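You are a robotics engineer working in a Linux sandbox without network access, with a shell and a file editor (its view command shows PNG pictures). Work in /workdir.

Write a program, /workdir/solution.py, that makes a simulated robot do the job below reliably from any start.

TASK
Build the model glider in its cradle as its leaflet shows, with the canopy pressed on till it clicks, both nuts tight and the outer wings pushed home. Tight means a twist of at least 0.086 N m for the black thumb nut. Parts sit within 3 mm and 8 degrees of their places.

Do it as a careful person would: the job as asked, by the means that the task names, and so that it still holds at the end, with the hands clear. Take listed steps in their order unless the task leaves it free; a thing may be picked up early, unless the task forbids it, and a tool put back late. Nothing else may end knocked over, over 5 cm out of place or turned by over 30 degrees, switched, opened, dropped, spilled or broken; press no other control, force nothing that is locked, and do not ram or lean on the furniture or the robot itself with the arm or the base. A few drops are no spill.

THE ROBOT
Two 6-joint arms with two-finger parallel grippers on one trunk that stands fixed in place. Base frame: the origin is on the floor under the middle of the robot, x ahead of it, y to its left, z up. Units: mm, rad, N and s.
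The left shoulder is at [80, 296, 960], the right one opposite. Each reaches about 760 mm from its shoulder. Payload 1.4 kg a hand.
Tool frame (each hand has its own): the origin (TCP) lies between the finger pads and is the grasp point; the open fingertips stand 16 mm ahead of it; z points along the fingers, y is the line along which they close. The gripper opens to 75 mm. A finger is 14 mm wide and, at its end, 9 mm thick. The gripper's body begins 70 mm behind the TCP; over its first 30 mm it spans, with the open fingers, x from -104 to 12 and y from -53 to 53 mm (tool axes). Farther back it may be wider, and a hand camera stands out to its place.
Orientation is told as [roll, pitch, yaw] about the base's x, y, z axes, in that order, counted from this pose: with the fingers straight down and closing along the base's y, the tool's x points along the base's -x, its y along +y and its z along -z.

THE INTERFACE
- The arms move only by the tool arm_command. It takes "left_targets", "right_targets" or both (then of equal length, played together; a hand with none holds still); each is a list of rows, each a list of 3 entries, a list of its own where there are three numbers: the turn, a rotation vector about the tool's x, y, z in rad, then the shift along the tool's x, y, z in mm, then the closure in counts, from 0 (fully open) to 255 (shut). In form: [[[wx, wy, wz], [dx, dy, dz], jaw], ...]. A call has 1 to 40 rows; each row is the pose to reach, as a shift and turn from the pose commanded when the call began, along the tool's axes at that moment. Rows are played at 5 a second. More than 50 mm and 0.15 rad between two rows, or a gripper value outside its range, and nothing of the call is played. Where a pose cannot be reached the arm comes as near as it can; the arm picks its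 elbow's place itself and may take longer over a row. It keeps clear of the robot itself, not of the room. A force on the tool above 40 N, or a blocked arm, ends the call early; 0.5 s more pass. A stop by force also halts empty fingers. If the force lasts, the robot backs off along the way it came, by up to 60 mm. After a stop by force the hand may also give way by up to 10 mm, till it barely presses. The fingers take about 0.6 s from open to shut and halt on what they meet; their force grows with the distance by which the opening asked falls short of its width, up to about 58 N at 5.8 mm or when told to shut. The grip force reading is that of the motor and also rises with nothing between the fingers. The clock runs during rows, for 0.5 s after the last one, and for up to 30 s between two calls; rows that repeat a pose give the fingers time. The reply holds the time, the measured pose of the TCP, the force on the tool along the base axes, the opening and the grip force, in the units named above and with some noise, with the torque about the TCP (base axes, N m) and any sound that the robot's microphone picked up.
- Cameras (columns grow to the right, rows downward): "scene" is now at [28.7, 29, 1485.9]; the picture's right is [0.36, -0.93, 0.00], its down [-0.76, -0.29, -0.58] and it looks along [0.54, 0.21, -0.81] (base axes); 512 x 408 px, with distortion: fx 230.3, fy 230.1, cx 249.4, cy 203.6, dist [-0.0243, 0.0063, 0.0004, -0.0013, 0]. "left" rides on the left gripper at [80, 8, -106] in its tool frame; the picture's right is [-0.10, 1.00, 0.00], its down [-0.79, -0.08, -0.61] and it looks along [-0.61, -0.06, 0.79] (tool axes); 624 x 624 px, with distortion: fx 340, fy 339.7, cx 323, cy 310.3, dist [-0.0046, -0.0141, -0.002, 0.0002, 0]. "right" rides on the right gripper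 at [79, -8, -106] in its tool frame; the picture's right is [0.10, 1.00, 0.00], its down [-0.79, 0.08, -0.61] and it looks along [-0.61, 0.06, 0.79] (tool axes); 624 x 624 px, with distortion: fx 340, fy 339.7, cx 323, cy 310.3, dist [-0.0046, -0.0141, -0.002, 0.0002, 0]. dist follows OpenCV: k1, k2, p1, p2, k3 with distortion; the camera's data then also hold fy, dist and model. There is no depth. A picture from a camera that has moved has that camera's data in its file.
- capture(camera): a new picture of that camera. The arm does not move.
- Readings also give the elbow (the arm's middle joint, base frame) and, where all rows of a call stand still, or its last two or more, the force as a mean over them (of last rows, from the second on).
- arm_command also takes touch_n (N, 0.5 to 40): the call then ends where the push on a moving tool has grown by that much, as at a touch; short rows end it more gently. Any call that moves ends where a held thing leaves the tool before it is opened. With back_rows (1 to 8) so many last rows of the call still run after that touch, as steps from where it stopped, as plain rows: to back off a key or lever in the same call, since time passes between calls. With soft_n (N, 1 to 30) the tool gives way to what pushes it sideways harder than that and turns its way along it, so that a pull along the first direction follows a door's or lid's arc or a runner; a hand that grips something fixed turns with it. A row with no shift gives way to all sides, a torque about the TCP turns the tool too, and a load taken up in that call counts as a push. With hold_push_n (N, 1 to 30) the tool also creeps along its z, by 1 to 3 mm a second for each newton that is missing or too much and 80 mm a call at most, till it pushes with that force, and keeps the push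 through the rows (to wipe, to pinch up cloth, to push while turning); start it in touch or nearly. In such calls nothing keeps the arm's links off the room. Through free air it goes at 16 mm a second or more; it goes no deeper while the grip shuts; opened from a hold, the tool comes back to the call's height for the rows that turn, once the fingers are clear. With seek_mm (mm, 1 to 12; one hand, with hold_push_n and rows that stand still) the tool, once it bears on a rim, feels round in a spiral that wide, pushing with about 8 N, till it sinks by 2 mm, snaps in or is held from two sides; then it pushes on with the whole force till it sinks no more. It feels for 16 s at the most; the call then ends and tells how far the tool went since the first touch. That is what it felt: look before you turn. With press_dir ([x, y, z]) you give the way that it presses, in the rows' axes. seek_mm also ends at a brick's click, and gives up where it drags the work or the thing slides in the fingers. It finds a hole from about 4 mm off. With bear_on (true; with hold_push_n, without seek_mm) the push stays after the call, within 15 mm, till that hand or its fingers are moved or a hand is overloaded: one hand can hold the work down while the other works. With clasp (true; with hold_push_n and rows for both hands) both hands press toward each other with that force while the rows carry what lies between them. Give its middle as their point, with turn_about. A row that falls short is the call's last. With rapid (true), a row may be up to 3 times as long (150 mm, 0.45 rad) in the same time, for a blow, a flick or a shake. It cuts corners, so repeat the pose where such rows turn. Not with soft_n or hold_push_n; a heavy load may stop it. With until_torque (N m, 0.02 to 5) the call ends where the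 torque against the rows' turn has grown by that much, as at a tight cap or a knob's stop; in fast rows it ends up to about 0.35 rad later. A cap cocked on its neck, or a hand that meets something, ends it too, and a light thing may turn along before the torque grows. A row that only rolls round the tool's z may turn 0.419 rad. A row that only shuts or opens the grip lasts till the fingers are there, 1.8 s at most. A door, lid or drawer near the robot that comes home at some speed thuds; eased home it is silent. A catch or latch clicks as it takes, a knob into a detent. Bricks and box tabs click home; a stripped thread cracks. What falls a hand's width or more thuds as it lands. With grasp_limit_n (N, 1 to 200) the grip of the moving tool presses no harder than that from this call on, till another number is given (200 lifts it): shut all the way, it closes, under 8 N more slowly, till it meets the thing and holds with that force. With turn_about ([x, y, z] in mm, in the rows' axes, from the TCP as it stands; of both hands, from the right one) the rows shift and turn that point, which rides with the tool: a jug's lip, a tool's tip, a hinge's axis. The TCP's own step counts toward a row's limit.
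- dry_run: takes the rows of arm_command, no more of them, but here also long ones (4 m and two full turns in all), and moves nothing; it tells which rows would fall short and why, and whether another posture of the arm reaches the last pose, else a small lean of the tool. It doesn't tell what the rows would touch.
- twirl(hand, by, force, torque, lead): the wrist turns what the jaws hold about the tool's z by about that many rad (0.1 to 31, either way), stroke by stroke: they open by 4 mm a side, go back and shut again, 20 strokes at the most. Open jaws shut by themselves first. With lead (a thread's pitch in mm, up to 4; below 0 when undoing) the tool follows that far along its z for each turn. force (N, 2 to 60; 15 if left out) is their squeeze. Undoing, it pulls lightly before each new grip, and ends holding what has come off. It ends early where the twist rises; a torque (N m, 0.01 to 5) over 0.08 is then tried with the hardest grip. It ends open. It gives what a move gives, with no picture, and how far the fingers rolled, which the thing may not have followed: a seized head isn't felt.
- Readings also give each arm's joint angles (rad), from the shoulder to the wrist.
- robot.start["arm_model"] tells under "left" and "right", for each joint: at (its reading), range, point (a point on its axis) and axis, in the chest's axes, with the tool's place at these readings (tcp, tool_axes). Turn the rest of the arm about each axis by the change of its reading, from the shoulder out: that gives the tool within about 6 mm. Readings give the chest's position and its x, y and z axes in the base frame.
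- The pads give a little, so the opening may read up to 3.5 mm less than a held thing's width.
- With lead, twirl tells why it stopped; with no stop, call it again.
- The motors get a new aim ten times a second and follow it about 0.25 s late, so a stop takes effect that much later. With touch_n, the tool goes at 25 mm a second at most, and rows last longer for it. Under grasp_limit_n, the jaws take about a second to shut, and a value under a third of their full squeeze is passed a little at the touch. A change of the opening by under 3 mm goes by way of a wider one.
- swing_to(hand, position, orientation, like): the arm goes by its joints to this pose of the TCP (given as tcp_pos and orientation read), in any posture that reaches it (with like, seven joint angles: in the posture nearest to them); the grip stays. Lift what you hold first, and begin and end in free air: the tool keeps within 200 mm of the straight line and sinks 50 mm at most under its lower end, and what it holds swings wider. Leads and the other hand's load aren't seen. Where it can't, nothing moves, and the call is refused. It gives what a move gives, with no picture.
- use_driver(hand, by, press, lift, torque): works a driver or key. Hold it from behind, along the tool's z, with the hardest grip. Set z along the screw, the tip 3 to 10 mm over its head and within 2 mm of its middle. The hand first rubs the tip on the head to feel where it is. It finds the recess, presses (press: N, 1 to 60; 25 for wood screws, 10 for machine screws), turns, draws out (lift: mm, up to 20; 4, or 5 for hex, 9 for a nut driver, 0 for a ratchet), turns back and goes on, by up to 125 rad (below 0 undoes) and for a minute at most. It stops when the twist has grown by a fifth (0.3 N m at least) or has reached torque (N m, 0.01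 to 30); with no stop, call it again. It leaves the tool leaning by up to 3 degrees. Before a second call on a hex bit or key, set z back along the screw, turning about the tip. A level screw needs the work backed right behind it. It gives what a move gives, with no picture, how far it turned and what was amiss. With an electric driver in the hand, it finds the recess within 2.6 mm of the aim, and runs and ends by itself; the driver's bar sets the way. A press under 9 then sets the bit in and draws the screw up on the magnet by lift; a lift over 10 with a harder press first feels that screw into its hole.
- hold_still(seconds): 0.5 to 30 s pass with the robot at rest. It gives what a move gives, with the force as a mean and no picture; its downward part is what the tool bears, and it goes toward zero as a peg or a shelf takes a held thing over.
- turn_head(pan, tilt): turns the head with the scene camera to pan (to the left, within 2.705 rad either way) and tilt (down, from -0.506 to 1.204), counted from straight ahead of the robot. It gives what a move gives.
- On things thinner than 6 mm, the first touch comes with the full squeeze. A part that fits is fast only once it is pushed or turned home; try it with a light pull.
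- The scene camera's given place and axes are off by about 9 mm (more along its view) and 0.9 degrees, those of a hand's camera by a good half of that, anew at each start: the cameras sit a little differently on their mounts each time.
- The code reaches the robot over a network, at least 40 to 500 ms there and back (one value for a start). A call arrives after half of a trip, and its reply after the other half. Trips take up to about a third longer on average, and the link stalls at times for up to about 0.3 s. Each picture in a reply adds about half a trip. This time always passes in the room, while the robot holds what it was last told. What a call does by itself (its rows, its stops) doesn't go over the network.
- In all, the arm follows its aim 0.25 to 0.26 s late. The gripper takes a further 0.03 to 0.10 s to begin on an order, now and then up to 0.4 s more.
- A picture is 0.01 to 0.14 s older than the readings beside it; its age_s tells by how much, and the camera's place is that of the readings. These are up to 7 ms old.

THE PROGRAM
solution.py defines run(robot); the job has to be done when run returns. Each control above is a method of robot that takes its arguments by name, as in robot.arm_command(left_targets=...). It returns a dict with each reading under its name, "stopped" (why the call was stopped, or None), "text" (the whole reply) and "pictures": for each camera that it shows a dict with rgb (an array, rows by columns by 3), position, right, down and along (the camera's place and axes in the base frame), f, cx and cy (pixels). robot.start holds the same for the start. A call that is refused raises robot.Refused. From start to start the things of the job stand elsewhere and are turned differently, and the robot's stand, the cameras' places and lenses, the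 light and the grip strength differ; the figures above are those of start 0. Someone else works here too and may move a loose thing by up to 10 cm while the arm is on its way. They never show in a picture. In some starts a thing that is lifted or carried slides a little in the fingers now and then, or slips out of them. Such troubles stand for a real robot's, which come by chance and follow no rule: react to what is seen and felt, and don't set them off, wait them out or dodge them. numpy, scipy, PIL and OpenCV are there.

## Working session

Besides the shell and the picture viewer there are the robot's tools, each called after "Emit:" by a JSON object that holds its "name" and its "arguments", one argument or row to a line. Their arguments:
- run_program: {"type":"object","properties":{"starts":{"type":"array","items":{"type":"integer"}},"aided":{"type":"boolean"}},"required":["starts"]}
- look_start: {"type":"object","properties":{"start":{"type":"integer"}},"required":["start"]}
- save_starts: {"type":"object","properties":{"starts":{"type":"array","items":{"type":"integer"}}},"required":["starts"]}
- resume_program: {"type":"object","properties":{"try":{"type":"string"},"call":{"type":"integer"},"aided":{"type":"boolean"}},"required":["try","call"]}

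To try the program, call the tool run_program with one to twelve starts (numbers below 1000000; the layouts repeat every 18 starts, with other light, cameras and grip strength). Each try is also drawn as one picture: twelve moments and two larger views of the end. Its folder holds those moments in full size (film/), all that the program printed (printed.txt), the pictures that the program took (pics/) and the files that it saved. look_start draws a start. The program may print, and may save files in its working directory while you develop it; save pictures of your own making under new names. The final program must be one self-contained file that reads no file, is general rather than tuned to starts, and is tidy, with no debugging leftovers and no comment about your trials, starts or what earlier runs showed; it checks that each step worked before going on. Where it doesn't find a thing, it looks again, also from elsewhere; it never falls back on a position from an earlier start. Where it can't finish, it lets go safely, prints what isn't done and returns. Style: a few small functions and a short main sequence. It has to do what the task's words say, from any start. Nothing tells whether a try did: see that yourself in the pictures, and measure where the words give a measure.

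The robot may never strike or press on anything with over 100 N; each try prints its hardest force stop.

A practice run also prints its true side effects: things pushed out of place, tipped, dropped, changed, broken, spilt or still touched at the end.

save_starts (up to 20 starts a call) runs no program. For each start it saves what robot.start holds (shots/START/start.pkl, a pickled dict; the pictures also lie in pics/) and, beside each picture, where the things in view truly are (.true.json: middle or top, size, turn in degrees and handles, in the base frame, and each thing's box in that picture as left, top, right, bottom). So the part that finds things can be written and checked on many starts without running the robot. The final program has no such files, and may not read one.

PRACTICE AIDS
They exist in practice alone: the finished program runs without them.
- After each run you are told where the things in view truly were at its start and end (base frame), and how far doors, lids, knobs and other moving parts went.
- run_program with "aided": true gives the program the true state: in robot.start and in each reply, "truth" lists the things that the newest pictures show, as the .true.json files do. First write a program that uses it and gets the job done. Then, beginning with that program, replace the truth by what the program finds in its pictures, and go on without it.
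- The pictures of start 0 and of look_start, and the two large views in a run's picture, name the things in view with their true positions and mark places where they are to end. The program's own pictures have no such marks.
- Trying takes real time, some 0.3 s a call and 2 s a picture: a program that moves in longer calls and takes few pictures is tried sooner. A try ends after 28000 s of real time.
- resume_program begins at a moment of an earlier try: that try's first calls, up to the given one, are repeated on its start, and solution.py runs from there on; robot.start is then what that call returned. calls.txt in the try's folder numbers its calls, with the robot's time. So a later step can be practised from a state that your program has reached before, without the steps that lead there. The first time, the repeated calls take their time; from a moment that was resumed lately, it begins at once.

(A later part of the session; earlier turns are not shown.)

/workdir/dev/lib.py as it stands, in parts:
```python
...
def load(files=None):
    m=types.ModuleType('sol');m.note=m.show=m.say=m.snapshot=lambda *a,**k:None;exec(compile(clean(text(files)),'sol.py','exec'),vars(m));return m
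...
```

```bash
cd /workdir; python3 - <<'E'
import pickle,glob,re,numpy as np
for f in sorted(glob.glob('runs/02[345]*/notes.txt')):
    L=[l.split(' FIT ') for l in open(f) if ' FIT ' in l];D=None
    for a,b in zip(L,L[1:]):
        na,nb=a[1].split(' q')[0],b[1].split(' q')[0]
        if a[0]==b[0] and na==nb and na not in('cradle',) and 'holder' not in na and int(a[0])>80:
            qa,qb=(float(x[1].split(' q')[1][:4]) for x in (a,b))
            if qa<.8 and qb>=max(qa+.1,.55):
                D=D or {e['n']:e for e in pickle.load(open(f.replace('notes.txt','log.pkl'),'rb'))['log']}
                key={'green wing':'green outer','red wing':'red outer','wing nut':'nut','tail nut':'nut'}.get(na,na)
                t=[(t['tilt']) for t in D[int(a[0])]['rep'].get('truth') or [] if key in t['name'] and 'holder' not in t['name']]
                print(f[6:8]+f[14:16],a[0],na[:6],qa,qb,b[1].split('moved')[1].strip(),'t',t,end=' ; ')
E
```

```text
2323 142 fin 0.76 0.87 [0.6 -0.8 -0.4] [-2.5 -1.0 -4.2] t [1] ; 2325 297 tailpl 0.74 0.89 [-0.0 -0.1 -0.2] [-0.4 0.6 -0.3] t [1] ; 2331 367 canopy 0.55 0.66 [1.4 0.1 -4.2] [-0.4 -0.9 0.6] t [1] ; 2331 369 canopy 0.53 0.7 [1.6 0.1 -4.6] [-0.2 -1.2 0.8] t [0] ; 2336 337 canopy 0.47 0.57 [-1.6 0.0 -2.7] [0.5 0.9 -0.2] t [1] ; 2337 234 batter 0.43 0.55 [0.2 -1.4 -0.1] [-9.9 4.0 1.8] t [2] ; 2337 238 batter 0.41 0.67 [2.7 5.7 -0.5] [-7.3 3.0 0.2] t [2] ; 2337 252 batter 0.22 0.97 [0.0 0.0 0.0] [0.0 0.0 0.0] t [0] ; 2344 224 canopy 0.49 0.6 [-2.2 0.3 -4.3] [0.5 -8.0 -0.1] t [1] ; 2344 226 canopy 0.49 0.6 [-1.7 0.4 -4.2] [0.1 -7.7 -0.1] t [1] ; 2454 127 fusela 0.4 0.55 [1.7 -0.1 -5.1] [-0.0 1.4 0.3] t [2] ; 2454 145 fusela 0.45 0.56 [-1.1 0.0 -6.4] [0.1 2.0 -0.0] t [2] ; 2454 229 weight 0.65 0.8 [-0.6 0.0 1.0] [0.7 4.8 -0.0] t [1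] ; 2455 254 weight 0.77 0.88 [0.8 0.4 -1.2] [0.9 4.2 0.1] t [1] ; 2455 337 tailpl 0.63 0.81 [-0.1 -0.1 -3.6] [0.0 0.1 0.3] t [0] ; 2455 480 wing n 0.04 1.37 [0.0 0.0 0.0] [0.0 0.0 0.0] t [0, 1] ; 2455 482 wing n 0.0 1.41 [0.0 0.0 0.0] [0.0 0.0 0.0] t [0, 0] ; 2457 204 weight 0.69 0.79 [-2.2 0.4 1.1] [-0.4 13.5 -0.1] t [2] ; 2457 206 weight 0.7 0.8 [-2.5 -0.1 1.2] [-0.3 13.3 -0.0] t [1] ; 2459 209 weight 0.59 0.72 [1.1 0.3 -0.6] [0.3 3.8 0.0] t [1] ; 2459 223 weight 0.78 0.88 [-2.0 -0.3 1.0] [0.3 11.3 -0.1] t [4] ; 2459 227 weight 0.78 0.88 [-1.8 -0.2 0.9] [0.5 11.3 0.0] t [5] ; 2459 229 weight 0.77 0.88 [-1.8 -0.2 0.9] [0.6 11.4 0.0] t [5] ; 2459 715 fin 0.79 0.9 [1.0 -0.4 -1.0] [-0.8 -1.6 -2.7] t [1] ; 2460 208 weight 0.7 0.86 [0.4 0.1 -1.6] [0.2 12.7 -0.2] t [1] ; 2460 251 canopy 0.56 0.69 [2.2 -0.1 -5.1] [-0.3 -3.2 0.7] t [1] ; 2462 113 batter 0.54 0.66 [-5.4 0.3 -1.2] [0.4 8.1 -0.8] t [1] ; 2462 122 batter 0.41 0.65 [6.9 -0.1 3.7] [-0.3 -7.9 0.5] t [8] ; 2462 126 batter 0.66 0.77 [-1.9 -0.2 -3.5] [-0.1 7.8 -0.1] t [1] ; 2462 128 batter 0.7 0.92 [-0.8 -0.1 -3.6] [0.1 7.9 -0.1] t [1] ; 2462 174 weight 0.7 0.87 [-1.1 0.0 0.6] [0.0 6.1 -0.0] t [1] ; 2462 207 canopy 0.5 0.61 [3.6 0.2 -4.0] [-0.2 -1.0 -1.1] t [1] ; 2462 259 tailpl 0.55 0.82 [-1.6 -1.8 -2.3] [-1.6 2.3 0.3] t [1] ; 2462 369 wing n 0.12 1.3 [0.0 0.0 0.0] [0.0 0.0 0.0] t [0, 0] ; 2462 520 tail n 0.1 1.35 [0.0 0.0 0.0] [0.0 0.0 0.0] t [0, 0] ; 2462 942 fin 0.04 0.71 [0.0 0.0 0.0] [0.0 0.0 0.0] t [8] ; 2462 944 fin 0.06 0.78 [0.0 0.0 0.0] [0.0 0.0 0.0] t [8] ; 2467 85 pod 0.51 0.63 [5.9 -0.8 -4.0] [-2.6 0.1 -2.0] t [1] ; 2467 228 weight 0.72 0.83 [1.3 0.0 -1.0] [0.1 5.0 0.1] t [1] ; 2467 232 weight 0.72 0.87 [1.3 0.0 -0.9] [0.1 4.4 0.0] t [0] ; 2467 818 pod 0.48 0.59 [0.6 -1.3 -2.1] [-4.6 1.0 0.6] t [5] ; 2471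 258 canopy 0.46 0.59 [0.8 0.1 -0.3] [0.3 1.8 1.0] t [2] ; 2574 215 weight 0.73 0.86 [-0.4 0.3 -0.8] [1.0 4.7 -0.1] t [1] ; 2574 383 tailpl 0.13 0.71 [0.0 0.0 0.0] [0.0 0.0 0.0] t [13] ; 2574 437 tailpl 0.13 0.69 [0.0 0.0 0.0] [0.0 0.0 0.0] t [13] ; 2575 113 fusela 0.41 0.64 [-0.5 -0.1 -6.5] [-0.2 2.1 0.2] t [2] ; 2575 200 weight 0.59 0.73 [1.5 0.2 -1.9] [-0.1 4.6 -0.1] t [1] ; 2576 228 weight 0.73 0.85 [2.2 -0.2 -1.6] [0.7 3.8 -0.1] t [0] ; 2578 248 weight 0.48 0.59 [-0.0 1.1 1.8] [7.6 5.6 -0.1] t [1] ; 2578 256 weight 0.69 0.79 [1.1 -0.3 -2.2] [-0.0 -7.6 -0.0] t [9] ; 2578 262 weight 0.58 0.73 [-1.3 -0.1 0.7] [0.2 6.2 -0.0] t [1] ; 2578 290 canopy 0.49 0.64 [2.6 -0.5 -5.1] [-0.1 -2.1 0.9] t [1] ; 2578 783 fin 0.77 0.88 [-1.3 -0.0 1.8] [0.8 4.3 -2.6] t [0] ; 2580 171 weight 0.62 0.73 [-1.1 0.0 1.3] [-0.3 11.6 -0.0] t [1] ; 2580 254 tailpl 0.66 0.8 [-0.2 -1.0 -3.5] [-2.5 2.0 0.4] t [1] ; 2580 316 tailpl 0.16 0.57 [7.5 -1.5 -3.7] [6.0 -2.2 -4.4] t [12] ; 2581 189 weight 0.71 0.85 [1.3 0.4 -0.2] [0.4 4.0 -0.1] t [2] ; 2581 209 canopy 0.11 1.08 [0.0 0.0 0.0] [0.0 0.0 0.0] t [0] ; 2581 211 canopy 0.15 1.0 [0.0 0.0 0.0] [0.0 0.0 0.0] t [0] ; 2581 357 wing n 0.69 0.8 [0.3 0.4 0.5] [-1.9 -8.0 -0.0] t [0, 1] ; 2583 86 fin 0.71 0.81 [1.0 -0.5 0.8] [-1.9 0.3 -2.9] t [0] ; 2583 212 canopy 0.29 1.13 [0.0 0.0 0.0] [0.0 0.0 0.0] t [0] ; 2583 214 canopy 0.12 1.06 [0.0 0.0 0.0] [0.0 0.0 0.0] t [0] ; 2588 174 weight 0.0 1.12 [0.0 0.0 0.0] [0.0 0.0 0.0] t [0] ; 2588 177 weight 0.0 1.14 [0.0 0.0 0.0] [0.0 0.0 0.0] t [0] ; 2588 193 weight 0.73 0.86 [1.2 -0.2 -1.0] [0.0 3.9 0.2] t [2] ; 2588 201 weight 0.71 0.82 [-1.0 0.2 0.8] [0.7 8.8 0.2] t [4] ; 2588 290 weight 0.67 0.79 [-2.9 0.4 2.3] [1.4 7.9 0.2] t [1] ; 2588 347 weight 0.67 0.81 [0.9 0.3 -0.3] [0.5 4.6 -0.2] t [1] ; 2588 825 fin 0.75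 0.95 [4.1 0.2 -1.0] [-0.4 -4.4 -0.2] t [1] ; 
```

```bash
cd /workdir; wc src/*.py; cat src/00_head.py src/10_geometry.py src/40_arm.py
```

```text
   18    75   566 src/00_head.py
  151   809  7067 src/10_geometry.py
  166  1410  9666 src/20_models.py
  225  1634 13251 src/30_vision.py
  222  1481 12366 src/40_arm.py
  128   955  7336 src/45_parts.py
  192  1305 11299 src/50_bench.py
  152  1289  9546 src/55_plan.py
  345  2145 17041 src/60_skills.py
  117   474  4443 src/70_main.py
 1716 11577 92581 total
"""Builds the model glider in its cradle, in the order of its leaflet. Units: mm, rad, N."""
import re
from collections import namedtuple
from contextlib import suppress
from copy import copy
from itertools import pairwise, product

import cv2
import numpy as np
from numpy.lib.stride_tricks import sliding_window_view
from numpy.linalg import norm
from scipy.ndimage import maximum_filter1d
from scipy.optimize import least_squares
from scipy.spatial import ConvexHull
from scipy.spatial.transform import Rotation

TABLE = 740.0
WORKSPACE = (160, 740), (-520, 620)
# ---------------------------------------------------------------- geometry

def rx(a):
    return np.array([[1, 0, 0], [0, np.cos(a), -np.sin(a)], [0, np.sin(a), np.cos(a)]])


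def ry(a):
    return np.array([[np.cos(a), 0, np.sin(a)], [0, 1, 0], [-np.sin(a), 0, np.cos(a)]])


def rz(a):
    return np.array([[np.cos(a), -np.sin(a), 0], [np.sin(a), np.cos(a), 0], [0, 0, 1]])


def pose(position=(0, 0, 0), turn=np.eye(3)):
    matrix = np.eye(4)
    matrix[:3, :3], matrix[:3, 3] = turn, position
    return matrix


def inv(matrix):
    return pose(-matrix[:3, :3].T @ matrix[:3, 3], matrix[:3, :3].T)


def apply(matrix, points):
    return np.asarray(points, float) @ matrix[:3, :3].T + matrix[:3, 3]


def from_step(step):
    """The pose that a shift and a rotation vector stand for."""
    return pose(step[:3], Rotation.from_rotvec(step[3:6]).as_matrix())


def to_step(matrix):
    return np.r_[matrix[:3, 3], Rotation.from_matrix(matrix[:3, :3]).as_rotvec()]


def heading(matrix):
    return np.arctan2(matrix[1, 0] - matrix[0, 1], matrix[0, 0] + matrix[1, 1])


def raised(matrix, height):
    return pose((0, 0, height)) @ matrix


def unit(vectors):
    return vectors / (norm(vectors, axis=-1, keepdims=True) + 1e-9)


def spread(shift, turn):
    """Standard deviations of a pose, from mm and degrees."""
    return np.r_[np.ones(3) * shift, np.ones(3) * np.radians(turn)]


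class Shape:
    """Convex solids (colour, corners) and flat marks (colour, outline, normal), sampled along their edges and faces.
    A solid without a colour is known only roughly: it hides and hinders, but its edges are not looked for."""

    def __init__(self, solids, marks=()):
        self.solids, self.marks = solids, marks
        self.corners = np.vstack([item[1] for item in (*solids, *marks)])
        self.low, self.high = self.corners.min(0), self.corners.max(0)
        self.middle = (self.low + self.high) / 2
        self.radius = norm(self.corners - self.middle, axis=1).max()
        hulls = [ConvexHull(corners) for _, corners in solids]
        planes = [np.unique(hull.equations.round(4), axis=0) for hull in hulls]
        self.planes, self.first = np.vstack(planes), np.cumsum([0] + [len(p) for p in planes[:-1]])
        self.sample_edges(hulls)
        self.sample_faces(hulls)
        self.probes = np.vstack([self.corners, self.points[::max(2, len(self.points) // 350)], self.skin[:200]])

    def sample_edges(self, hulls):
        edges, base = [], 0
        for (colour, corners), hull in zip(self.solids, hulls):
            for i, k in np.argwhere(hull.neighbors > np.arange(len(hull.neighbors))[:, None]):
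                one, other = hull.equations[[i, hull.neighbors[i, k]], :3]
                if one @ other < 0.9999:
                    edges.append((*(base + np.delete(hull.simplices[i], k)), one, other, one + other, one @ other < 0.6, colour))
            base += len(corners)
        for colour, corners, normal in self.marks:
            for k, corner in enumerate(corners):
                inward = corners.mean(0) - corner
                edges.append((base + k, base + (k + 1) % len(corners), normal, normal, inward, True, colour))
            base += len(corners)
        start, end, *traits = map(np.array, zip(*edges))
        length = norm(self.corners[end] - self.corners[start], axis=1)
        count = np.maximum(1, np.round(length / np.clip(self.radius / 30, 0.7, 2))).astype(int)
        self.start, self.end, self.length = (np.repeat(v, count) for v in (start, end, length / count))
        self.normal1, self.normal2, self.outward, self.sharp, self.colour = (np.repeat(v, count, axis=0) for v in traits)
        self.share = np.concatenate([(np.arange(n) + 0.5) / n for n in count])[:, None]
        self.points = self.corners[self.start] * (1 - self.share) + self.corners[self.end] * self.share
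        self.along = unit(self.corners[self.end] - self.corners[self.start])

    def sample_faces(self, hulls, count=500):
        random = np.random.default_rng(0)
        faces = np.vstack([hull.points[hull.simplices] for hull in hulls])
        area = norm(np.cross(faces[:, 1] - faces[:, 0], faces[:, 2] - faces[:, 0]), axis=1)
        chosen = random.choice(len(faces), count, p=area / area.sum())
        self.skin = np.einsum('nk,nkd->nd', random.dirichlet((1, 1, 1), count), faces[chosen])
        self.skin_normal = np.vstack([hull.equations[:, :3] for hull in hulls])[chosen]
        self.skin_colour = np.repeat([colour for colour, _ in self.solids], [len(h.simplices) for h in hulls])[chosen]

    def distance(self, points):
        """A lower bound of each point's distance from the solids, negative inside."""
        return np.maximum.reduceat(points @ self.planes[:, :3].T + self.planes[:, 3], self.first, axis=1).min(1)

    def gap(self, points, most):
        """How near the points come to the solids, if nearer than the most."""
        near = points[((points > self.low - most) & (points < self.high + most)).all(1)]
        return min(self.distance(near).min(), most) if len(near) else most

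    def hides(self, points, eye, grow):
        """Which points the solids, grown by so much, hide from the eye."""
        ray = eye - points
        nearest = np.clip(((self.middle - points) * ray).sum(1) / (ray * ray).sum(1), 0, 1)
        near = norm(points + nearest[:, None] * ray - self.middle, axis=1) < self.radius + 3
        room = grow - points[near] @ self.planes[:, :3].T - self.planes[:, 3]
        rate = ray[near] @ self.planes[:, :3].T + 1e-9
        enter = np.maximum.reduceat(np.where(rate < 0, room / rate, 0), self.first, axis=1)
        leave = np.minimum.reduceat(np.where(rate > 0, room / rate, 1), self.first, axis=1)
        near[near] = (np.maximum(enter, 0) < leave).any(1)
        return near

    def outline(self, eye):
        """The edge samples that show from the eye, and which of them lie on the silhouette."""
        one, other = (((eye - self.points) * normal).sum(1) for normal in (self.normal1, self.normal2))
        shown = np.flatnonzero(np.where(self.sharp, np.maximum(one, other) > 0, one * other < 0) & (self.colour != ''))
        shown = shown[~self.hides(self.points[shown], eye, -0.15)]
        return shown, (one * other < 0)[shown]


class Thing:
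    """A rigid body. Its place is given in its parent's frame, or in the base frame if it has none.
    Its anchor is the place that each new look at it starts from."""

    def __init__(self, name, shape, place=None, parent=None):
        self.name, self.shape, self.place, self.parent, self.anchor = name, shape, place, parent, place

    @property
    def pose(self):
        return self.parent.pose @ self.place if self.parent else self.place

    @property
    def middle(self):
        return apply(self.pose, self.shape.middle)

    def put(self, where, parent):
        self.parent, self.place = parent, from_step(to_step(inv(parent.pose) @ where if parent else where))

    def rides_on(self, other):
        return self is other or (self.parent is not None and self.parent.rides_on(other))
# ---------------------------------------------------------------- arms

DOWN = np.diag([-1.0, 1, -1])
LINKS, ELBOW_BEND, WRIST_TO_TCP = np.array([264, np.hypot(245, 60), 74]), np.arctan2(60, 245), np.array([44, 0, 166.35])
LOWEST, HIGHEST = np.array([-2.5, -1.5, 0.4, -1.536, -1.536, -2.059]), np.array([2.5, 2.059, 3.05, 1.536, 1.536, 2.059])
# What the readings miss: the shoulder's shift, the joints' offsets, their flex and play under load, and the tool's seat.
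ERROR_SPREAD = np.r_[20, 20, 5, 0.05, 0.012, 0.012, 0.03, 0.03, 0.03, 0.002, 0.002, 0.005, 0.005, [0.002] * 4, spread(0.7, 0.4)]
FRICTION = np.array([3, 8, 6, 6, 4, 3]) / 1000  # by this much each moving joint trails its command
STIFFNESS = np.array([80, 80, 80, 10, 10, 10]) * 1000  # N mm per rad
USUAL_ERRORS = np.r_[np.zeros(9), 0.001, 0.001, 0.005, 0.002, [0.002] * 4, np.zeros(6)]


class Trouble(Exception):
    """A step has not gone as it should."""


def link_ends(joints):
    """Radius and height of the elbow, of the forearm's end and of the wrist, from the shoulder."""
    slopes = np.cumsum(joints[1:4]) - (0, ELBOW_BEND, 0)
    return 20 + np.cumsum(LINKS * np.sin(slopes)), np.cumsum(LINKS * np.cos(slopes))


def forward(joints):
    radius, height = link_ends(joints)
    turn = rz(joints[0]) @ ry(joints[1:4].sum() - np.pi) @ rx(joints[4]) @ rz(joints[5]) @ DOWN
    return pose(rz(joints[0]) @ (radius[2], 0, height[2]) + turn @ WRIST_TO_TCP, turn)


def inverse(tool):
    """The joints for a pose of the tool, or for an array of poses. Out of reach, the elbow comes out beyond its limit."""
    turn = tool[..., :3, :3] @ DOWN
    x, y, z = np.moveaxis(tool[..., :3, 3] - tool[..., :3, :3] @ WRIST_TO_TCP, -1, 0)
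    azimuth = np.arctan2(y, x)
    cos, sin = np.cos(azimuth)[..., None], np.sin(azimuth)[..., None]
    outward, sideways = cos * turn[..., 0, :] + sin * turn[..., 1, :], cos * turn[..., 1, :] - sin * turn[..., 0, :]
    slope = np.pi + np.arctan2(outward[..., 2], turn[..., 2, 2])
    radius, height = np.hypot(x, y) - 20 - LINKS[2] * np.sin(slope), z - LINKS[2] * np.cos(slope)
    stretch = (radius ** 2 + height ** 2 - LINKS[0] ** 2 - LINKS[1] ** 2) / (2 * LINKS[0] * LINKS[1])
    bend = np.arccos(stretch.clip(-1, 1))
    shoulder = np.arctan2(radius, height) - np.arctan2(LINKS[1] * np.sin(bend), LINKS[0] + LINKS[1] * np.cos(bend))
    elbow, lean, roll = bend + ELBOW_BEND, -np.arcsin(sideways[..., 2].clip(-1, 1)), np.arctan2(sideways[..., 0], sideways[..., 1])
    return np.stack([azimuth, shoulder, elbow, slope - shoulder - elbow, lean, roll], -1)


def leeway(joints):
    return np.minimum(joints - LOWEST, HIGHEST - joints).min(-1)


def deflection(joints, errors):
    """How far the links stand from the joints' readings."""
    (elbow, forearm, wrist), slope = link_ends(joints)[0], joints[1:4].sum()
    hand = wrist + 66 * np.sin(slope) * np.cos(joints[4])
    load = 0.01 * np.array([1.2 * elbow + forearm + 1.2 * hand, forearm + 1.2 * hand - 2.2 * elbow,
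                            1.2 * (hand - forearm), 55 * np.sin(joints[4]) * np.cos(slope)])
    return errors[3:9] + np.r_[0, errors[9:13] * load + errors[13:17] * np.tanh(load / 0.05), 0]


def separation(one, other, lever=100):
    """The distance between two poses in mm, a turn counted at the end of a lever."""
    return norm(to_step(inv(one) @ other) * (1, 1, 1, lever, lever, lever))


def steps_between(start, end, stride):
    """Evenly spaced joints from start to end, near enough to each other for rows."""
    steps = (to_step(inv(forward(a)) @ forward(b)) for a, b in pairwise(np.linspace(start, end, 5)))
    sweep = 4 * max(max(norm(step[:3]), 333 * norm(step[3:])) for step in steps)
    return list(np.linspace(start, end, int(sweep / stride) + 2)[1:])


class Arm(Thing):
    """An arm with its hand and camera. Its pose is that of the fingers, corrected for what the readings miss."""

    def __init__(self, robot, name, side):
        super().__init__(name, hand_shape())
        self.robot, self.side, self.shoulder = robot, side, pose((60, 300 * side, 960))
        self.errors, self.sightings, self.jaw, self.load, self.clicked = USUAL_ERRORS.copy(), [], 0, None, False
        self.fingers = {side: Thing('finger', finger_shape(side), parent=self) for side in (1, -1)}
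        self.take(robot.start)
        self.aim, self.picture = self.joints, None
        self.mount = self.rated_mount = inv(self.shoulder @ forward(self.joints)) @ camera_pose(robot.start['pictures'][name])

    def tool(self, joints, errors=None):
        errors = self.errors if errors is None else errors
        return pose(errors[:3]) @ self.shoulder @ forward(joints + deflection(joints, errors)) @ from_step(errors[17:])

    def solve_roughly(self, tools):
        return inverse(inv(pose(self.errors[:3]) @ self.shoulder) @ tools @ from_step(-self.errors[17:])) - self.errors[3:9]

    def solve(self, tool):
        """The joints' readings at which the fingers truly have this pose."""
        rough = self.solve_roughly(tool)
        return rough + self.errors[3:9] - deflection(rough, self.errors)

    def take(self, reply):
        turn = Rotation.from_euler('xyz', reply[self.name + '_orientation']).as_matrix() @ DOWN
        self.read(pose(reply[self.name + '_tcp_pos'], turn))
        self.width = reply[self.name + '_width']
        for sound in re.findall('snap|click|pop', ' '.join(re.findall('heard:.*', reply['text']))):
            self.clicked = sound != 'pop'
        self.force, self.torque = np.array(reply[self.name + '_wrist_force']), np.array(reply[self.name + '_ft_torque'])  #dev
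        for side, finger in self.fingers.items():
            finger.place = pose((0, side * self.width / 2, 0))
        return reply

    def order(self, control, **arguments):
        try:
            return self.take(control(**arguments))
        except self.robot.Refused as refusal:
            raise Trouble(f'the {self.name} arm refused a move: {refusal}') from refusal

    def read(self, reading):
        self.joints = inverse(inv(self.shoulder) @ reading)
        self.place = self.tool(self.joints)

    def look(self):
        shot = self.robot.capture(camera=self.name)['pictures'][self.name]
        self.read(camera_pose(shot) @ inv(self.rated_mount))
        picture = Picture(shot, self.pose @ self.mount)
        picture.shot, picture.joints = shot, self.joints
        picture.cover([self, *self.fingers.values()])
        self.picture = picture
        return picture

    def find_fingers(self, shots):
        """Finds how the camera sits on the hand, from pictures of the open fingers."""
        pictures = [Picture(shot, self.mount) for shot in shots]
        one = Thing('finger', self.fingers[1].shape, self.fingers[1].place)
        other = Thing('finger', self.fingers[-1].shape, inv(one.place) @ self.fingers[-1].place, one)
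        for shift in (5, 1):
            fit(pictures, one, spread(shift, 0.4), [one, other], self.mount)
        self.mount = self.fingers[1].place @ inv(one.pose) @ self.mount

    def calibrate(self, landmark):
        """Finds the errors that best explain where the camera has seen a fixed landmark."""
        def misses(scaled):
            errors = USUAL_ERRORS + scaled * ERROR_SPREAD
            seen = [to_step(inv(landmark) @ self.tool(joints, errors) @ self.mount @ sighting) for joints, sighting in self.sightings]
            return np.r_[(np.array(seen) / spread(0.5, 0.15)).ravel(), scaled]
        scaled = least_squares(misses, (self.errors - USUAL_ERRORS) / ERROR_SPREAD, max_nfev=8).x
        self.errors = USUAL_ERRORS + scaled * ERROR_SPREAD
        self.place = self.tool(self.joints)

    def play(self, path, stride=40, **options):
        """Commands the joints through the path, and keeps track of where the command ends. False if a twist ended it."""
        if leeway(np.array(path)).min() < min(leeway(self.aim), 0):
            raise Trouble(f'the {self.name} arm cannot reach that far')
        path = [joints for start, end in pairwise([self.aim, *path]) for joints in steps_between(start, end, stride)]
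        for first in range(0, len(path), 40):
            part, origin = path[first:first + 40], inv(forward(self.aim))
            rows = [[step[3:].tolist(), step[:3].tolist(), self.jaw] for step in (to_step(origin @ forward(joints)) for joints in part)]
            reply = self.order(self.robot.arm_command, **{self.name + '_targets': rows}, rapid=stride > 45, **options)
            short = 'as far as the arm can' in reply['text']
            self.aim = self.joints if short or reply['stopped'] else part[-1]
            if short:
                self.renew_aim()
            if 'torque grew' in (reply['stopped'] or ''):
                return False
            if 'left the tool' in (reply['stopped'] or ''):
                self.lose_load()
            if short or reply['stopped']:
                raise Trouble(f'the {self.name} arm was stopped: {reply["stopped"] or "out of reach"}')
        return True

    def lose_load(self):
        if self.load:
            self.load.forget()
        self.load = None

    def follow(self, corners):
        """Moves through these joints' readings, in free air."""
        lag = FRICTION * np.tanh(np.diff([self.joints, *corners], axis=0) / 0.015)
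        self.play(np.clip(np.array(corners) + lag, LOWEST + 0.005, HIGHEST - 0.005))
        if abs(self.aim - self.joints).max() > 0.06:
            say('DIVERGED', fmt((self.aim - self.joints) * 1000, 0), loud=True)  #dev
            self.renew_aim()

    def line_to(self, goal, stride=15):
        """Moves the fingers straight to the goal."""
        step, lag = to_step(inv(self.pose) @ goal), self.aim - self.joints
        shares = np.linspace(0, 1, int(separation(self.pose, goal, 330) / stride) + 2)[1:]
        path = np.array([self.solve(self.pose @ from_step(share * step)) for share in shares])
        kept = np.exp(-abs(path - self.joints) / 0.015)
        self.play(path + kept * lag + (1 - kept) * FRICTION * np.sign(path - self.joints))

    def poise(self, goal, way, within, tries=5):
        """Comes up to the goal along the way. Each move ends a little off by chance, so it is made anew till the readings agree."""
        end = self.solve(goal)
        back = self.solve(pose(-7 * way) @ goal) - end
        aim = end - FRICTION * np.tanh(back / 0.005)
        for _ in range(tries):
            self.play([aim + back, aim + back / 2, aim], 15)
            miss = (self.pose - goal)[:3, 3]
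            note('poise', self, goal)  #dev
            if miss @ way < -7:
                raise Trouble(f'something is in the way of the {self.name} hand')
            if norm(np.cross(miss, way)) < within and abs(miss @ way) < 2 * within:
                break
            aim += np.clip(0.7 * (end - self.joints), -0.02, 0.02)

    def glide(self, tools, stride=40, force=(0, 0, 0), **options):
        """Takes the fingers through these poses, bearing with the force on what is there. False if a twist ended it."""
        levers = np.array([(forward(self.joints + 1e-4 * step) - forward(self.joints))[:3, 3] for step in np.eye(6)]) / 1e-4
        path = [self.solve(tool) + levers @ force / STIFFNESS for tool in tools]
        path = [joints for joints in path[:-1] if leeway(joints) > 0.01] + path[-1:]
        return self.play(path + FRICTION * np.tanh(np.diff([self.joints, *path], axis=0) / 0.001), stride, **options)

    def stir(self, centre, axes, force=(0, 0, 0)):
        """Goes twice round an ellipse with these half-axes, and back to its centre."""
        count = np.arange(1, 22)
        shifts = np.minimum(1, np.minimum(count, 21 - count) / 3)[:, None] * np.c_[np.cos(0.6 * count), np.sin(0.6 * count)] @ axes
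        self.glide([pose(shift) @ centre for shift in shifts], force=force)

    def open_to(self, width):
        self.jaw = int(np.clip(round(255 * (1 - width / 75)), 0, 255))
        self.play([self.aim])

    def renew_aim(self):
        """Sets the command outright, which rows only ever change by steps."""
        self.aim = self.joints + np.clip(self.aim - self.joints, -0.015, 0.015)
        tool = self.shoulder @ forward(self.aim)
        turn = Rotation.from_matrix(tool[:3, :3] @ DOWN).as_euler('xyz')
        self.order(self.robot.swing_to, hand=self.name, position=tool[:3, 3].tolist(), orientation=turn.tolist())
```

```bash
cd /workdir; cat src/45_parts.py src/50_bench.py
```

```text
# ---------------------------------------------------------------- the parts, how to hold them and where they go

Grip = namedtuple('Grip', 'tool width cost')
ACROSS, ALONG, AROUND = np.radians([0, 180]), np.radians([90, 270]), np.radians(np.arange(0, 360, 15))
LIFT = np.outer((0, 15, 50), UP)
DIHEDRAL, THREAD, PIN, TAIL_HOLE = 0.12, 5.5, 6.3, pose((-7.2, 0, 0))


def fingertips_at(x, y, floor, yaw, tilt):
    """The tool's pose with the pads about x and y and the fingertips down to the floor. The tilt is about the line of closing."""
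    height = floor + 5 * np.cos(tilt) + 6 * abs(np.sin(tilt))
    return pose((x, y, height), rz(yaw) @ ry(-tilt) @ DOWN) @ pose((0, 0, -11))


def grips(shape, spots, yaws):
    """Ways to hold a shape, at spots of (x, y, floor, cost)."""
    found, surface = [], np.vstack([shape.points, shape.skin])
    for (*spot, cost), yaw, tilt in product(spots, yaws, np.radians(range(-45, 66, 5))):
        tool = fingertips_at(*spot, yaw, tilt)
        side, across, depth = apply(inv(tool), surface).T
        between = (side < 6) & (side > 0.87 * depth - 20.5) & (abs(depth) < 16)
        held, on_pads = across[between], across[between & (side > -6)]
        if np.ptp(held) < np.ptp(on_pads) + 4:
            found.append(Grip(tool @ pose((0, (held.min() + held.max()) / 2, 0)), np.ptp(held), cost + tilt ** 2))
    return found


def swivel(angle):
    """A turn of the tailplane about the hole for its stud."""
    return TAIL_HOLE @ pose(turn=rz(angle)) @ inv(TAIL_HOLE)


class Socket(namedtuple('Socket', 'body seat depth way push')):
    """Where a part goes: its pose on the body, how deep it goes in along which of its own axes, and how far the hand pushes on."""

    @property
    def pose(self):
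        return self.body.pose @ self.seat

    @property
    def inward(self):
        return self.pose[:3, :3] @ self.way

    def tool(self, arm, before, aside=0):
        """The tool's pose that holds the load so far before the seat. At the end of the arm's reach the load leans a little."""
        place = self.pose[:3, 3] - before * self.inward + aside
        tools = np.array([pose(place, ry(-lean) @ self.pose[:3, :3]) for lean in np.radians(range(8))]) @ inv(arm.load.place)
        return tools[np.minimum(leeway(arm.solve_roughly(pose((4, 0, 0)) @ tools)), 0.04).argmax()]


class Part(Thing):
    """A part of the glider. Its seat is its place on the body that takes it; it goes in by its depth, along its way.
    It goes in just as well with any of its turns about the vertical, and at a pinch askew, to be twisted home later.
    It rests on its holder, if it has one, at that height."""

    def __init__(self, name, shape, body, seat, depth, spots, yaws=ACROSS,
                 turns=(0,), askew=(), holder=None, height=0, way=(0, 0, -1), push=6, dullness=1, roll=2, hole=None):
        super().__init__(name, shape)
        self.grips = grips(shape, spots, yaws)
        self.turns = np.array([pose(turn=rz(turn)) for turn in turns])
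        self.seatings = np.array([*self.turns, *(raised(swivel(angle), PIN) for angle in askew)])
        self.body, self.seat, self.depth, self.way, self.hole = body, seat, depth, np.array(way, float), hole
        self.holder, self.upright = holder and Thing(name + "'s holder", holder), pose((0, 0, TABLE + height))
        self.rest, self.origin, self.push, self.dullness, self.roll = self.upright, None, push, dullness, roll

    @property
    def lying(self):
        """Its pose, with the height and slant that its way of resting gives it."""
        shift = self.pose @ inv(self.rest)
        level = pose(turn=rz(heading(shift))) @ self.rest
        return pose((self.middle - apply(level, self.shape.middle)) * (1, 1, 0)) @ level

    @property
    def on_holder(self):
        return self.holder is not None and self.rest is self.upright

    def forget(self):
        self.parent = self.place = None

    @property
    def goal(self):
        return (self.body.goal if self.body.parent is None and isinstance(self.body, Part) else self.body.pose) @ self.seat

    @property
    def entry(self):
        """Shifts from the goal that the hand passes through."""
        mouth = self.goal[:3, :3] @ self.way * -(self.depth + 12)
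        return [*LIFT[:2], mouth, mouth + (0, 0, 25)]


def glider_parts(cradle):
    """The parts in the order of the leaflet."""
    def by_chord(rear, spans, shallow):
        spots = [(rear, y, floor, abs(y) / 40 + cost) for y, (floor, cost) in product(spans, ((-3, 0), (0.9, shallow)))]
        return dict(spots=spots, yaws=ALONG, height=18, push=4.5)

    def nut(name, x, z):
        return Part(name, nut_shape(), fuselage, pose((x, 0, z + THREAD)), 3.5, [(0, 0, 2.5, 0)], AROUND, turns=AROUND, push=3.5, hole=pose())

    def wing(colour, side):
        rails = [box(-30, 30, side * y0, side * y1, -18, top) for y0, y1, top in ((13, 133, -12), (19, 27, 0), (119, 127, 0))]
        spots = [(28, side * y, floor, cost) for y, floor, cost in ((10, -3, 0), (38, -3, 0.5), (60, -3, 1), (38, 0.5, 1.5))]
        return Part(colour + ' wing', wing_shape(colour, side), centre, pose((0, side * 45.6, -0.3), rx(side * DIHEDRAL)), 25, spots, ALONG,
                    holder=Shape([('', rail) for rail in rails]), height=18, way=(0, -side, 0), push=9)

    fuselage = Part('fuselage', fuselage_shape(), cradle, pose((4.6, 0, 29.8)), 9.5, [(20, 0, 13, 0), (-5, 0, 13, 0.5), (-25, 0, 13, 1)],
                    holder=trestle_shape(), height=16)
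    centre = Part('wing centre', centre_shape(), fuselage, pose((29.5, 0, 45.7)), 17.5,
                  holder=rack_shape(-41, 130, 50, 30), **by_chord(28, (20, -20, 40, -40), 2))
    parts = [fuselage,
             Part('battery', battery_shape(), fuselage, pose((-34.65, 0, 15.7)), 14, [(0, 0, 16.5, 0)], turns=ACROSS),
             Part('weight', weight_shape(), fuselage, pose((-68.6, 0, 16.2)), 13.5, [(0, 0, 16.5, 0)], AROUND, turns=AROUND),
             Part('canopy', canopy_shape(), fuselage, pose((-50, 0, 29.8)), 11, [(8, 0, 2.5, 0)], push=10),
             Part('tailplane', tailplane_shape(), fuselage, pose((182.25, 0, 31.5)), 13.5, holder=rack_shape(-128, 43, 50, 30),
                  hole=TAIL_HOLE, askew=np.outer((0.35, 0.6, 0.85, 1.1), (1, -1)).flat, **by_chord(21, (0, 7, -7), 0.6)),
             centre, nut('wing nut', 19.3, 55.7), nut('tail nut', 175.05, 37.3),
             Part('fin', fin_shape(), fuselage, pose((216.9, 0, 31.5)), 11, [(8, 0, 22, 0), (13, 0, 35, 0.2), (3, 0, 22, 0.5), (7, 0, 35, 0.6), (11, 0, 42, 0.9)], holder=stand_shape(), height=20),
             Part('pod', pod_shape(), fuselage, pose((74.1, 0, 33.7)), 12, [(-1, 0, 42, 0)], dullness=1.25, roll=7),
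             wing('green', 1), wing('red', -1)]
    return {part.name: part for part in parts}


def fixtures(cradle):
    """What the hands keep clear of besides the parts: the leaflet, the other kits on the table, and the robot's trunk."""
    blocks = {'leaflet': apply(pose((227, 0, 0), ry(0.64)), box(0, 60, -135, 255, 0, 340)), 'building board': box(-125, 90, 415, 800, 0, 20),
              'other kits': box(-130, 300, 465, 800, 0, 55)}
    found = [Thing(name, Shape([('white', block)]), cradle.pose) for name, block in blocks.items()]
    return [*found, Thing('trunk', Shape([('black', box(-200, 115, -380, 380, 600, 1060))]), pose())]
# ---------------------------------------------------------------- the bench: what is where, and ways between

SURE, LIKELY = 0.95, 0.72  # what a find must be worth to end a search, and to count at all
SIGHT = np.array([-0.22, 0, 0.975])


def gaps(bodies, obstacles, most):
    """How near shapes at poses come to the table and to each obstacle."""
    found = np.full(1 + len(obstacles), float(most))
    for shape, where in bodies:
        found[0] = min(found[0], apply(where, shape.corners)[:, 2].min() - TABLE)
        for k, thing in enumerate(obstacles, 1):
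            between = inv(thing.pose) @ where
            if thing.shape.gap(apply(between, shape.middle)[None], shape.radius + most) < shape.radius + most:
                found[k] = min(found[k], thing.shape.gap(apply(between, shape.probes), most), shape.gap(apply(inv(between), thing.shape.probes), most))
    return found


def hand_at(arm, tool, width):
    return [(arm.shape, tool)] + [(finger.shape, tool @ pose((0, side * width / 2, 0))) for side, finger in arm.fingers.items()]


def is_hidden(point, camera, obstacles):
    return any(thing.shape.hides(apply(inv(thing.pose), [point]), apply(inv(thing.pose), camera[:3, 3]), 2)[0] for thing in obstacles)


class Bench:
    """The robot's arms and all that is known to be on the table."""

    def __init__(self, robot):
        self.robot = robot
        self.arms = [Arm(robot, 'left', 1), Arm(robot, 'right', -1)]
        self.cradle = Thing('cradle', cradle_shape())
        self.parts, self.fixtures, self.stand_place = glider_parts(self.cradle), [], None

    @property
    def things(self):
        holders = [part.holder for part in self.parts.values() if part.holder]
        return [thing for thing in (self.cradle, *self.parts.values(), *holders) if thing.place is not None]

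    def obstacles(self, *ignored):
        return [thing for thing in self.things if not any(thing.rides_on(other) for other in ignored)] + self.fixtures

    def clearance(self, arm, joints):
        tool = arm.tool(joints)
        load = [(arm.load.shape, tool @ arm.load.place)] if arm.load else []
        return gaps(hand_at(arm, tool, arm.width) + load, self.obstacles(arm), 25).min()

    def travel(self, arm, end):
        """Takes the arm to these joints by the lowest clear way, with the other arm out of it."""
        for other in self.arms:
            if other is not arm and abs(other.joints - self.parking(other)).max() > 0.1 and not other.load:
                self.travel_alone(other, self.parking(other))
        self.travel_alone(arm, end)

    def travel_alone(self, arm, end):
        if leeway(end) < 0:
            raise Trouble(f'the {arm.name} arm cannot reach that far')
        wanted, ways = min(self.clearance(arm, arm.joints), self.clearance(arm, end)) - 2, []
        for lift in [*np.outer((0, 0.08, 0.16, 0.28, 0.45), (0, 1, 0, 0, 0, 0)), *np.outer((0.15, 0.3, 0.5), (0, 1, -0.9, 0, 0, 0))]:
            corners = [arm.joints - lift, end - lift, end] if lift.any() else [end]
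            path = [joints for start, stop in pairwise([arm.joints, *corners]) for joints in steps_between(start, stop, 25)]
            ways.append((min(self.clearance(arm, joints) for joints in path), corners))
            if ways[-1][0] >= wanted:
                break
        clear, corners = max(ways, key=lambda way: way[0])
        if clear < min(wanted, 4):
            raise Trouble(f'no clear way for the {arm.name} arm')
        arm.follow(corners)

    @staticmethod
    def parking(arm):
        return np.array([arm.side * 0.9, 0.0, 1.6, 1.3, 0, 0])

    def views(self, arm, point, distance):
        """Joints at which the camera has the point in the open part of its picture, the plainest views first."""
        azimuth, found = np.arctan2(*(point - arm.shoulder[:3, 3])[1::-1]), []
        for turn, lean, tilt in product(np.radians([0, 40, -40, 80, -80]), np.radians([0, 20, -20, 40, -40]), np.radians(np.arange(-15, 61, 15))):
            tool = pose(point, rz(azimuth + turn) @ rx(lean) @ ry(-tilt) @ DOWN) @ pose(-arm.mount[:3, 3] - distance * SIGHT)
            joints = arm.solve(tool)
            if leeway(joints) > 0.15 and tool[2, 3] > TABLE + 130 and self.clearance(arm, joints) >= 25:
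                found.append((tilt ** 2 + lean ** 2 + 0.2 * turn ** 2, joints))
        return [joints for _, joints in sorted(found, key=lambda view: view[0])]

    def look_around(self, arm, point, blockers, count):
        """Takes a picture from where the arm is, and then, one by one, so many from other places. Yields whether the arm has moved."""
        arm.look()
        yield False
        views = [view for view in self.views(arm, point, 250) if not is_hidden(point, arm.tool(view) @ arm.mount, blockers)]
        for view in views[::max(1, min(4, len(views) // count))][:count]:
            self.travel(arm, view)
            arm.look()
            yield True

    def search(self, picture, thing, rest, sigma, rider=None):
        """Looks for the thing, with what may come with it, all over a picture. Returns what the best find is worth, and its pose."""
        def find(guess):
            trial = Thing(thing.name, thing.shape, guess)
            riders = [Thing('rider', *rider, trial)] if rider else []
            for scale in (1, 0.5):
                support = fit([picture], trial, sigma * scale, [trial, *riders, *others], pose(trial.middle, rz(heading(guess @ inv(rest)))))
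            shown = picture.shows(apply(trial.pose, thing.shape.skin), others).mean()
            apart = all(other.shape.gap(apply(inv(other.pose), trial.middle[None]), 3) > 2 for other in others + self.fixtures if 'holder' not in other.name)
            return apart * (support + colour_scores(picture, thing.shape, trial.pose[None])[0] / 2) * min(1, 0.35 + shown) * (shown > 0.45), trial.pose

        others = [other for other in self.things if not other.rides_on(thing) and other is not getattr(thing, 'holder', None)]
        worth, where = max([(0, None), *map(find, guesses(picture, thing.shape, rest, others))], key=lambda found: found[0])
        if worth < 0.6:
            return worth, where
        middle = pose(apply(where, thing.shape.middle))
        return max((worth, where), find(middle @ pose(turn=rz(np.pi)) @ inv(middle) @ where), key=lambda found: found[0])

    def find_cradle(self):
        shot = self.robot.start['pictures']['scene']
        for pan in (0, 0.4, -0.4, None):
            worth, where = self.search(Picture(shot, camera_pose(shot)), self.cradle, pose((0, 0, TABLE)), spread((6, 6, 1), (0.5, 0.5, 3)))
            if worth > 0.9:
                self.cradle.place = self.cradle.anchor = pose((*where[:2, 3], TABLE), rz(heading(where)))
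                self.fixtures = fixtures(self.cradle)
                return
            if pan is None:
                raise Trouble('the cradle was not found')
            for arm in self.arms:
                self.travel_alone(arm, self.parking(arm))
            self.robot.turn_head(pan=pan, tilt=1.0)
            shot = self.robot.capture(camera='scene')['pictures']['scene']

    def sight_cradle(self, picture, unsure):
        """Where a picture shows the cradle, and how sure that is."""
        home, finds = self.cradle.anchor, [(0, None)]
        for guess in [home, *(guesses(picture, self.cradle.shape, pose((0, 0, TABLE)), [], 3) if unsure > 0.2 else [])]:
            trial = Thing('cradle', self.cradle.shape, guess)
            for sigma in (spread(3 + 9 * unsure, 0.5 + 2 * unsure), spread(2 + 4 * unsure, 0.7 + unsure), spread(2, 0.7)):
                support = fit([picture], trial, sigma, [trial])
            if separation(trial.pose, home, 250) < 25 + 70 * unsure:
                finds.append((support, trial.pose))
        return max(finds, key=lambda find: find[0])

    def calibrate(self, arm):
        """Looks at the cradle from very different postures, to learn how far the arm's readings are off."""
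        shots = [self.robot.start['pictures'][arm.name]]
        arm.find_fingers(shots)
        views = self.views(arm, apply(self.cradle.pose, (60, 0, 10)), 310)
        visited = [views[0]]
        while len(arm.sightings) < 6:
            if len(visited) > 14:
                raise Trouble(f'the {arm.name} camera does not make out the cradle')
            self.travel(arm, visited[-1])
            picture = arm.look()
            shots.append(picture.shot)
            support, where = self.sight_cradle(picture, 0.5 ** len(arm.sightings))
            if support: show(self, Thing('cradle', self.cradle.shape, where), [picture], self.cradle.anchor, support)  #dev
            if support > 0.62:
                arm.sightings.append((picture.joints, inv(picture.camera) @ where))
                arm.calibrate(self.cradle.anchor)
            visited.append(max(views, key=lambda view: min(norm((view - old) * (1, 1, 1, 1, 1.5, 0.6)) for old in visited)))
        arm.find_fingers(shots)
        arm.calibrate(self.cradle.anchor)

    def spot(self, picture, part, least):
        """Looks for a loose part all over a picture, and notes where it is, if the find is worth more than the least. Returns that worth, or else 0."""
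        finds = []
        for in_holder in [pose(), pose(-np.array(SPARE_SLOT))] if part.name == 'fin' else [pose()]:
            rider = part.holder and (part.holder.shape, in_holder)
            finds.append((*self.search(picture, part, part.upright, spread((4, 4, 1), (0.3, 0.3, 5)), rider), in_holder))
        worth, where, in_holder = max(finds, key=lambda find: find[0])
        if worth > 0.6: show(self, Thing(part.name, part.shape, where), [picture], where, worth)  #dev
        worth = worth and worth * part.dullness * np.interp(norm(where[:3, 3] - picture.eye), (400, 550), (1, 0.7))
        if worth <= least:
            return 0
        part.rest, part.place = part.upright, where
        if part.holder and (part.origin is None or part.name == 'fin'):
            part.holder.place = where @ in_holder
        return worth

    def survey(self, parts):
        """Looks over the table, from one place after another, until the parts are found for sure or all has been seen twice."""
        best = dict.fromkeys(parts, LIKELY)
        for part in parts:
            part.forget()
        spots = [(80, -170), (80, 140), (60, 330), (60, -300), (190, 280), (0, 0), (190, -200), (-50, 230), (-50, -180)]
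        for choice, point in product((0, 4), apply(self.cradle.pose, [(x, y, 0) for x, y in spots])):
            arm, wanted = self.arms[int(point[1] < 0)], [part for part in parts if best[part] < SURE]
            if any(best[part] < 0.85 or norm(part.middle - point) < 180 for part in wanted):
                for view in self.views(arm, point, 330)[choice:choice + 1]:
                    self.travel(arm, view)
                    picture = arm.look()
                    for part in wanted:
                        best[part] = self.spot(picture, part, best[part]) or best[part]
        say('SURVEY', ' '.join('%s %.2f' % (part.name[:6], best[part]) for part in parts if best[part] < 1.1), loud=True)  #dev
        if any(part.place is None for part in parts):
            raise Trouble(' and '.join(f'the {part.name}' for part in parts if part.place is None) + ' could not be found')
```

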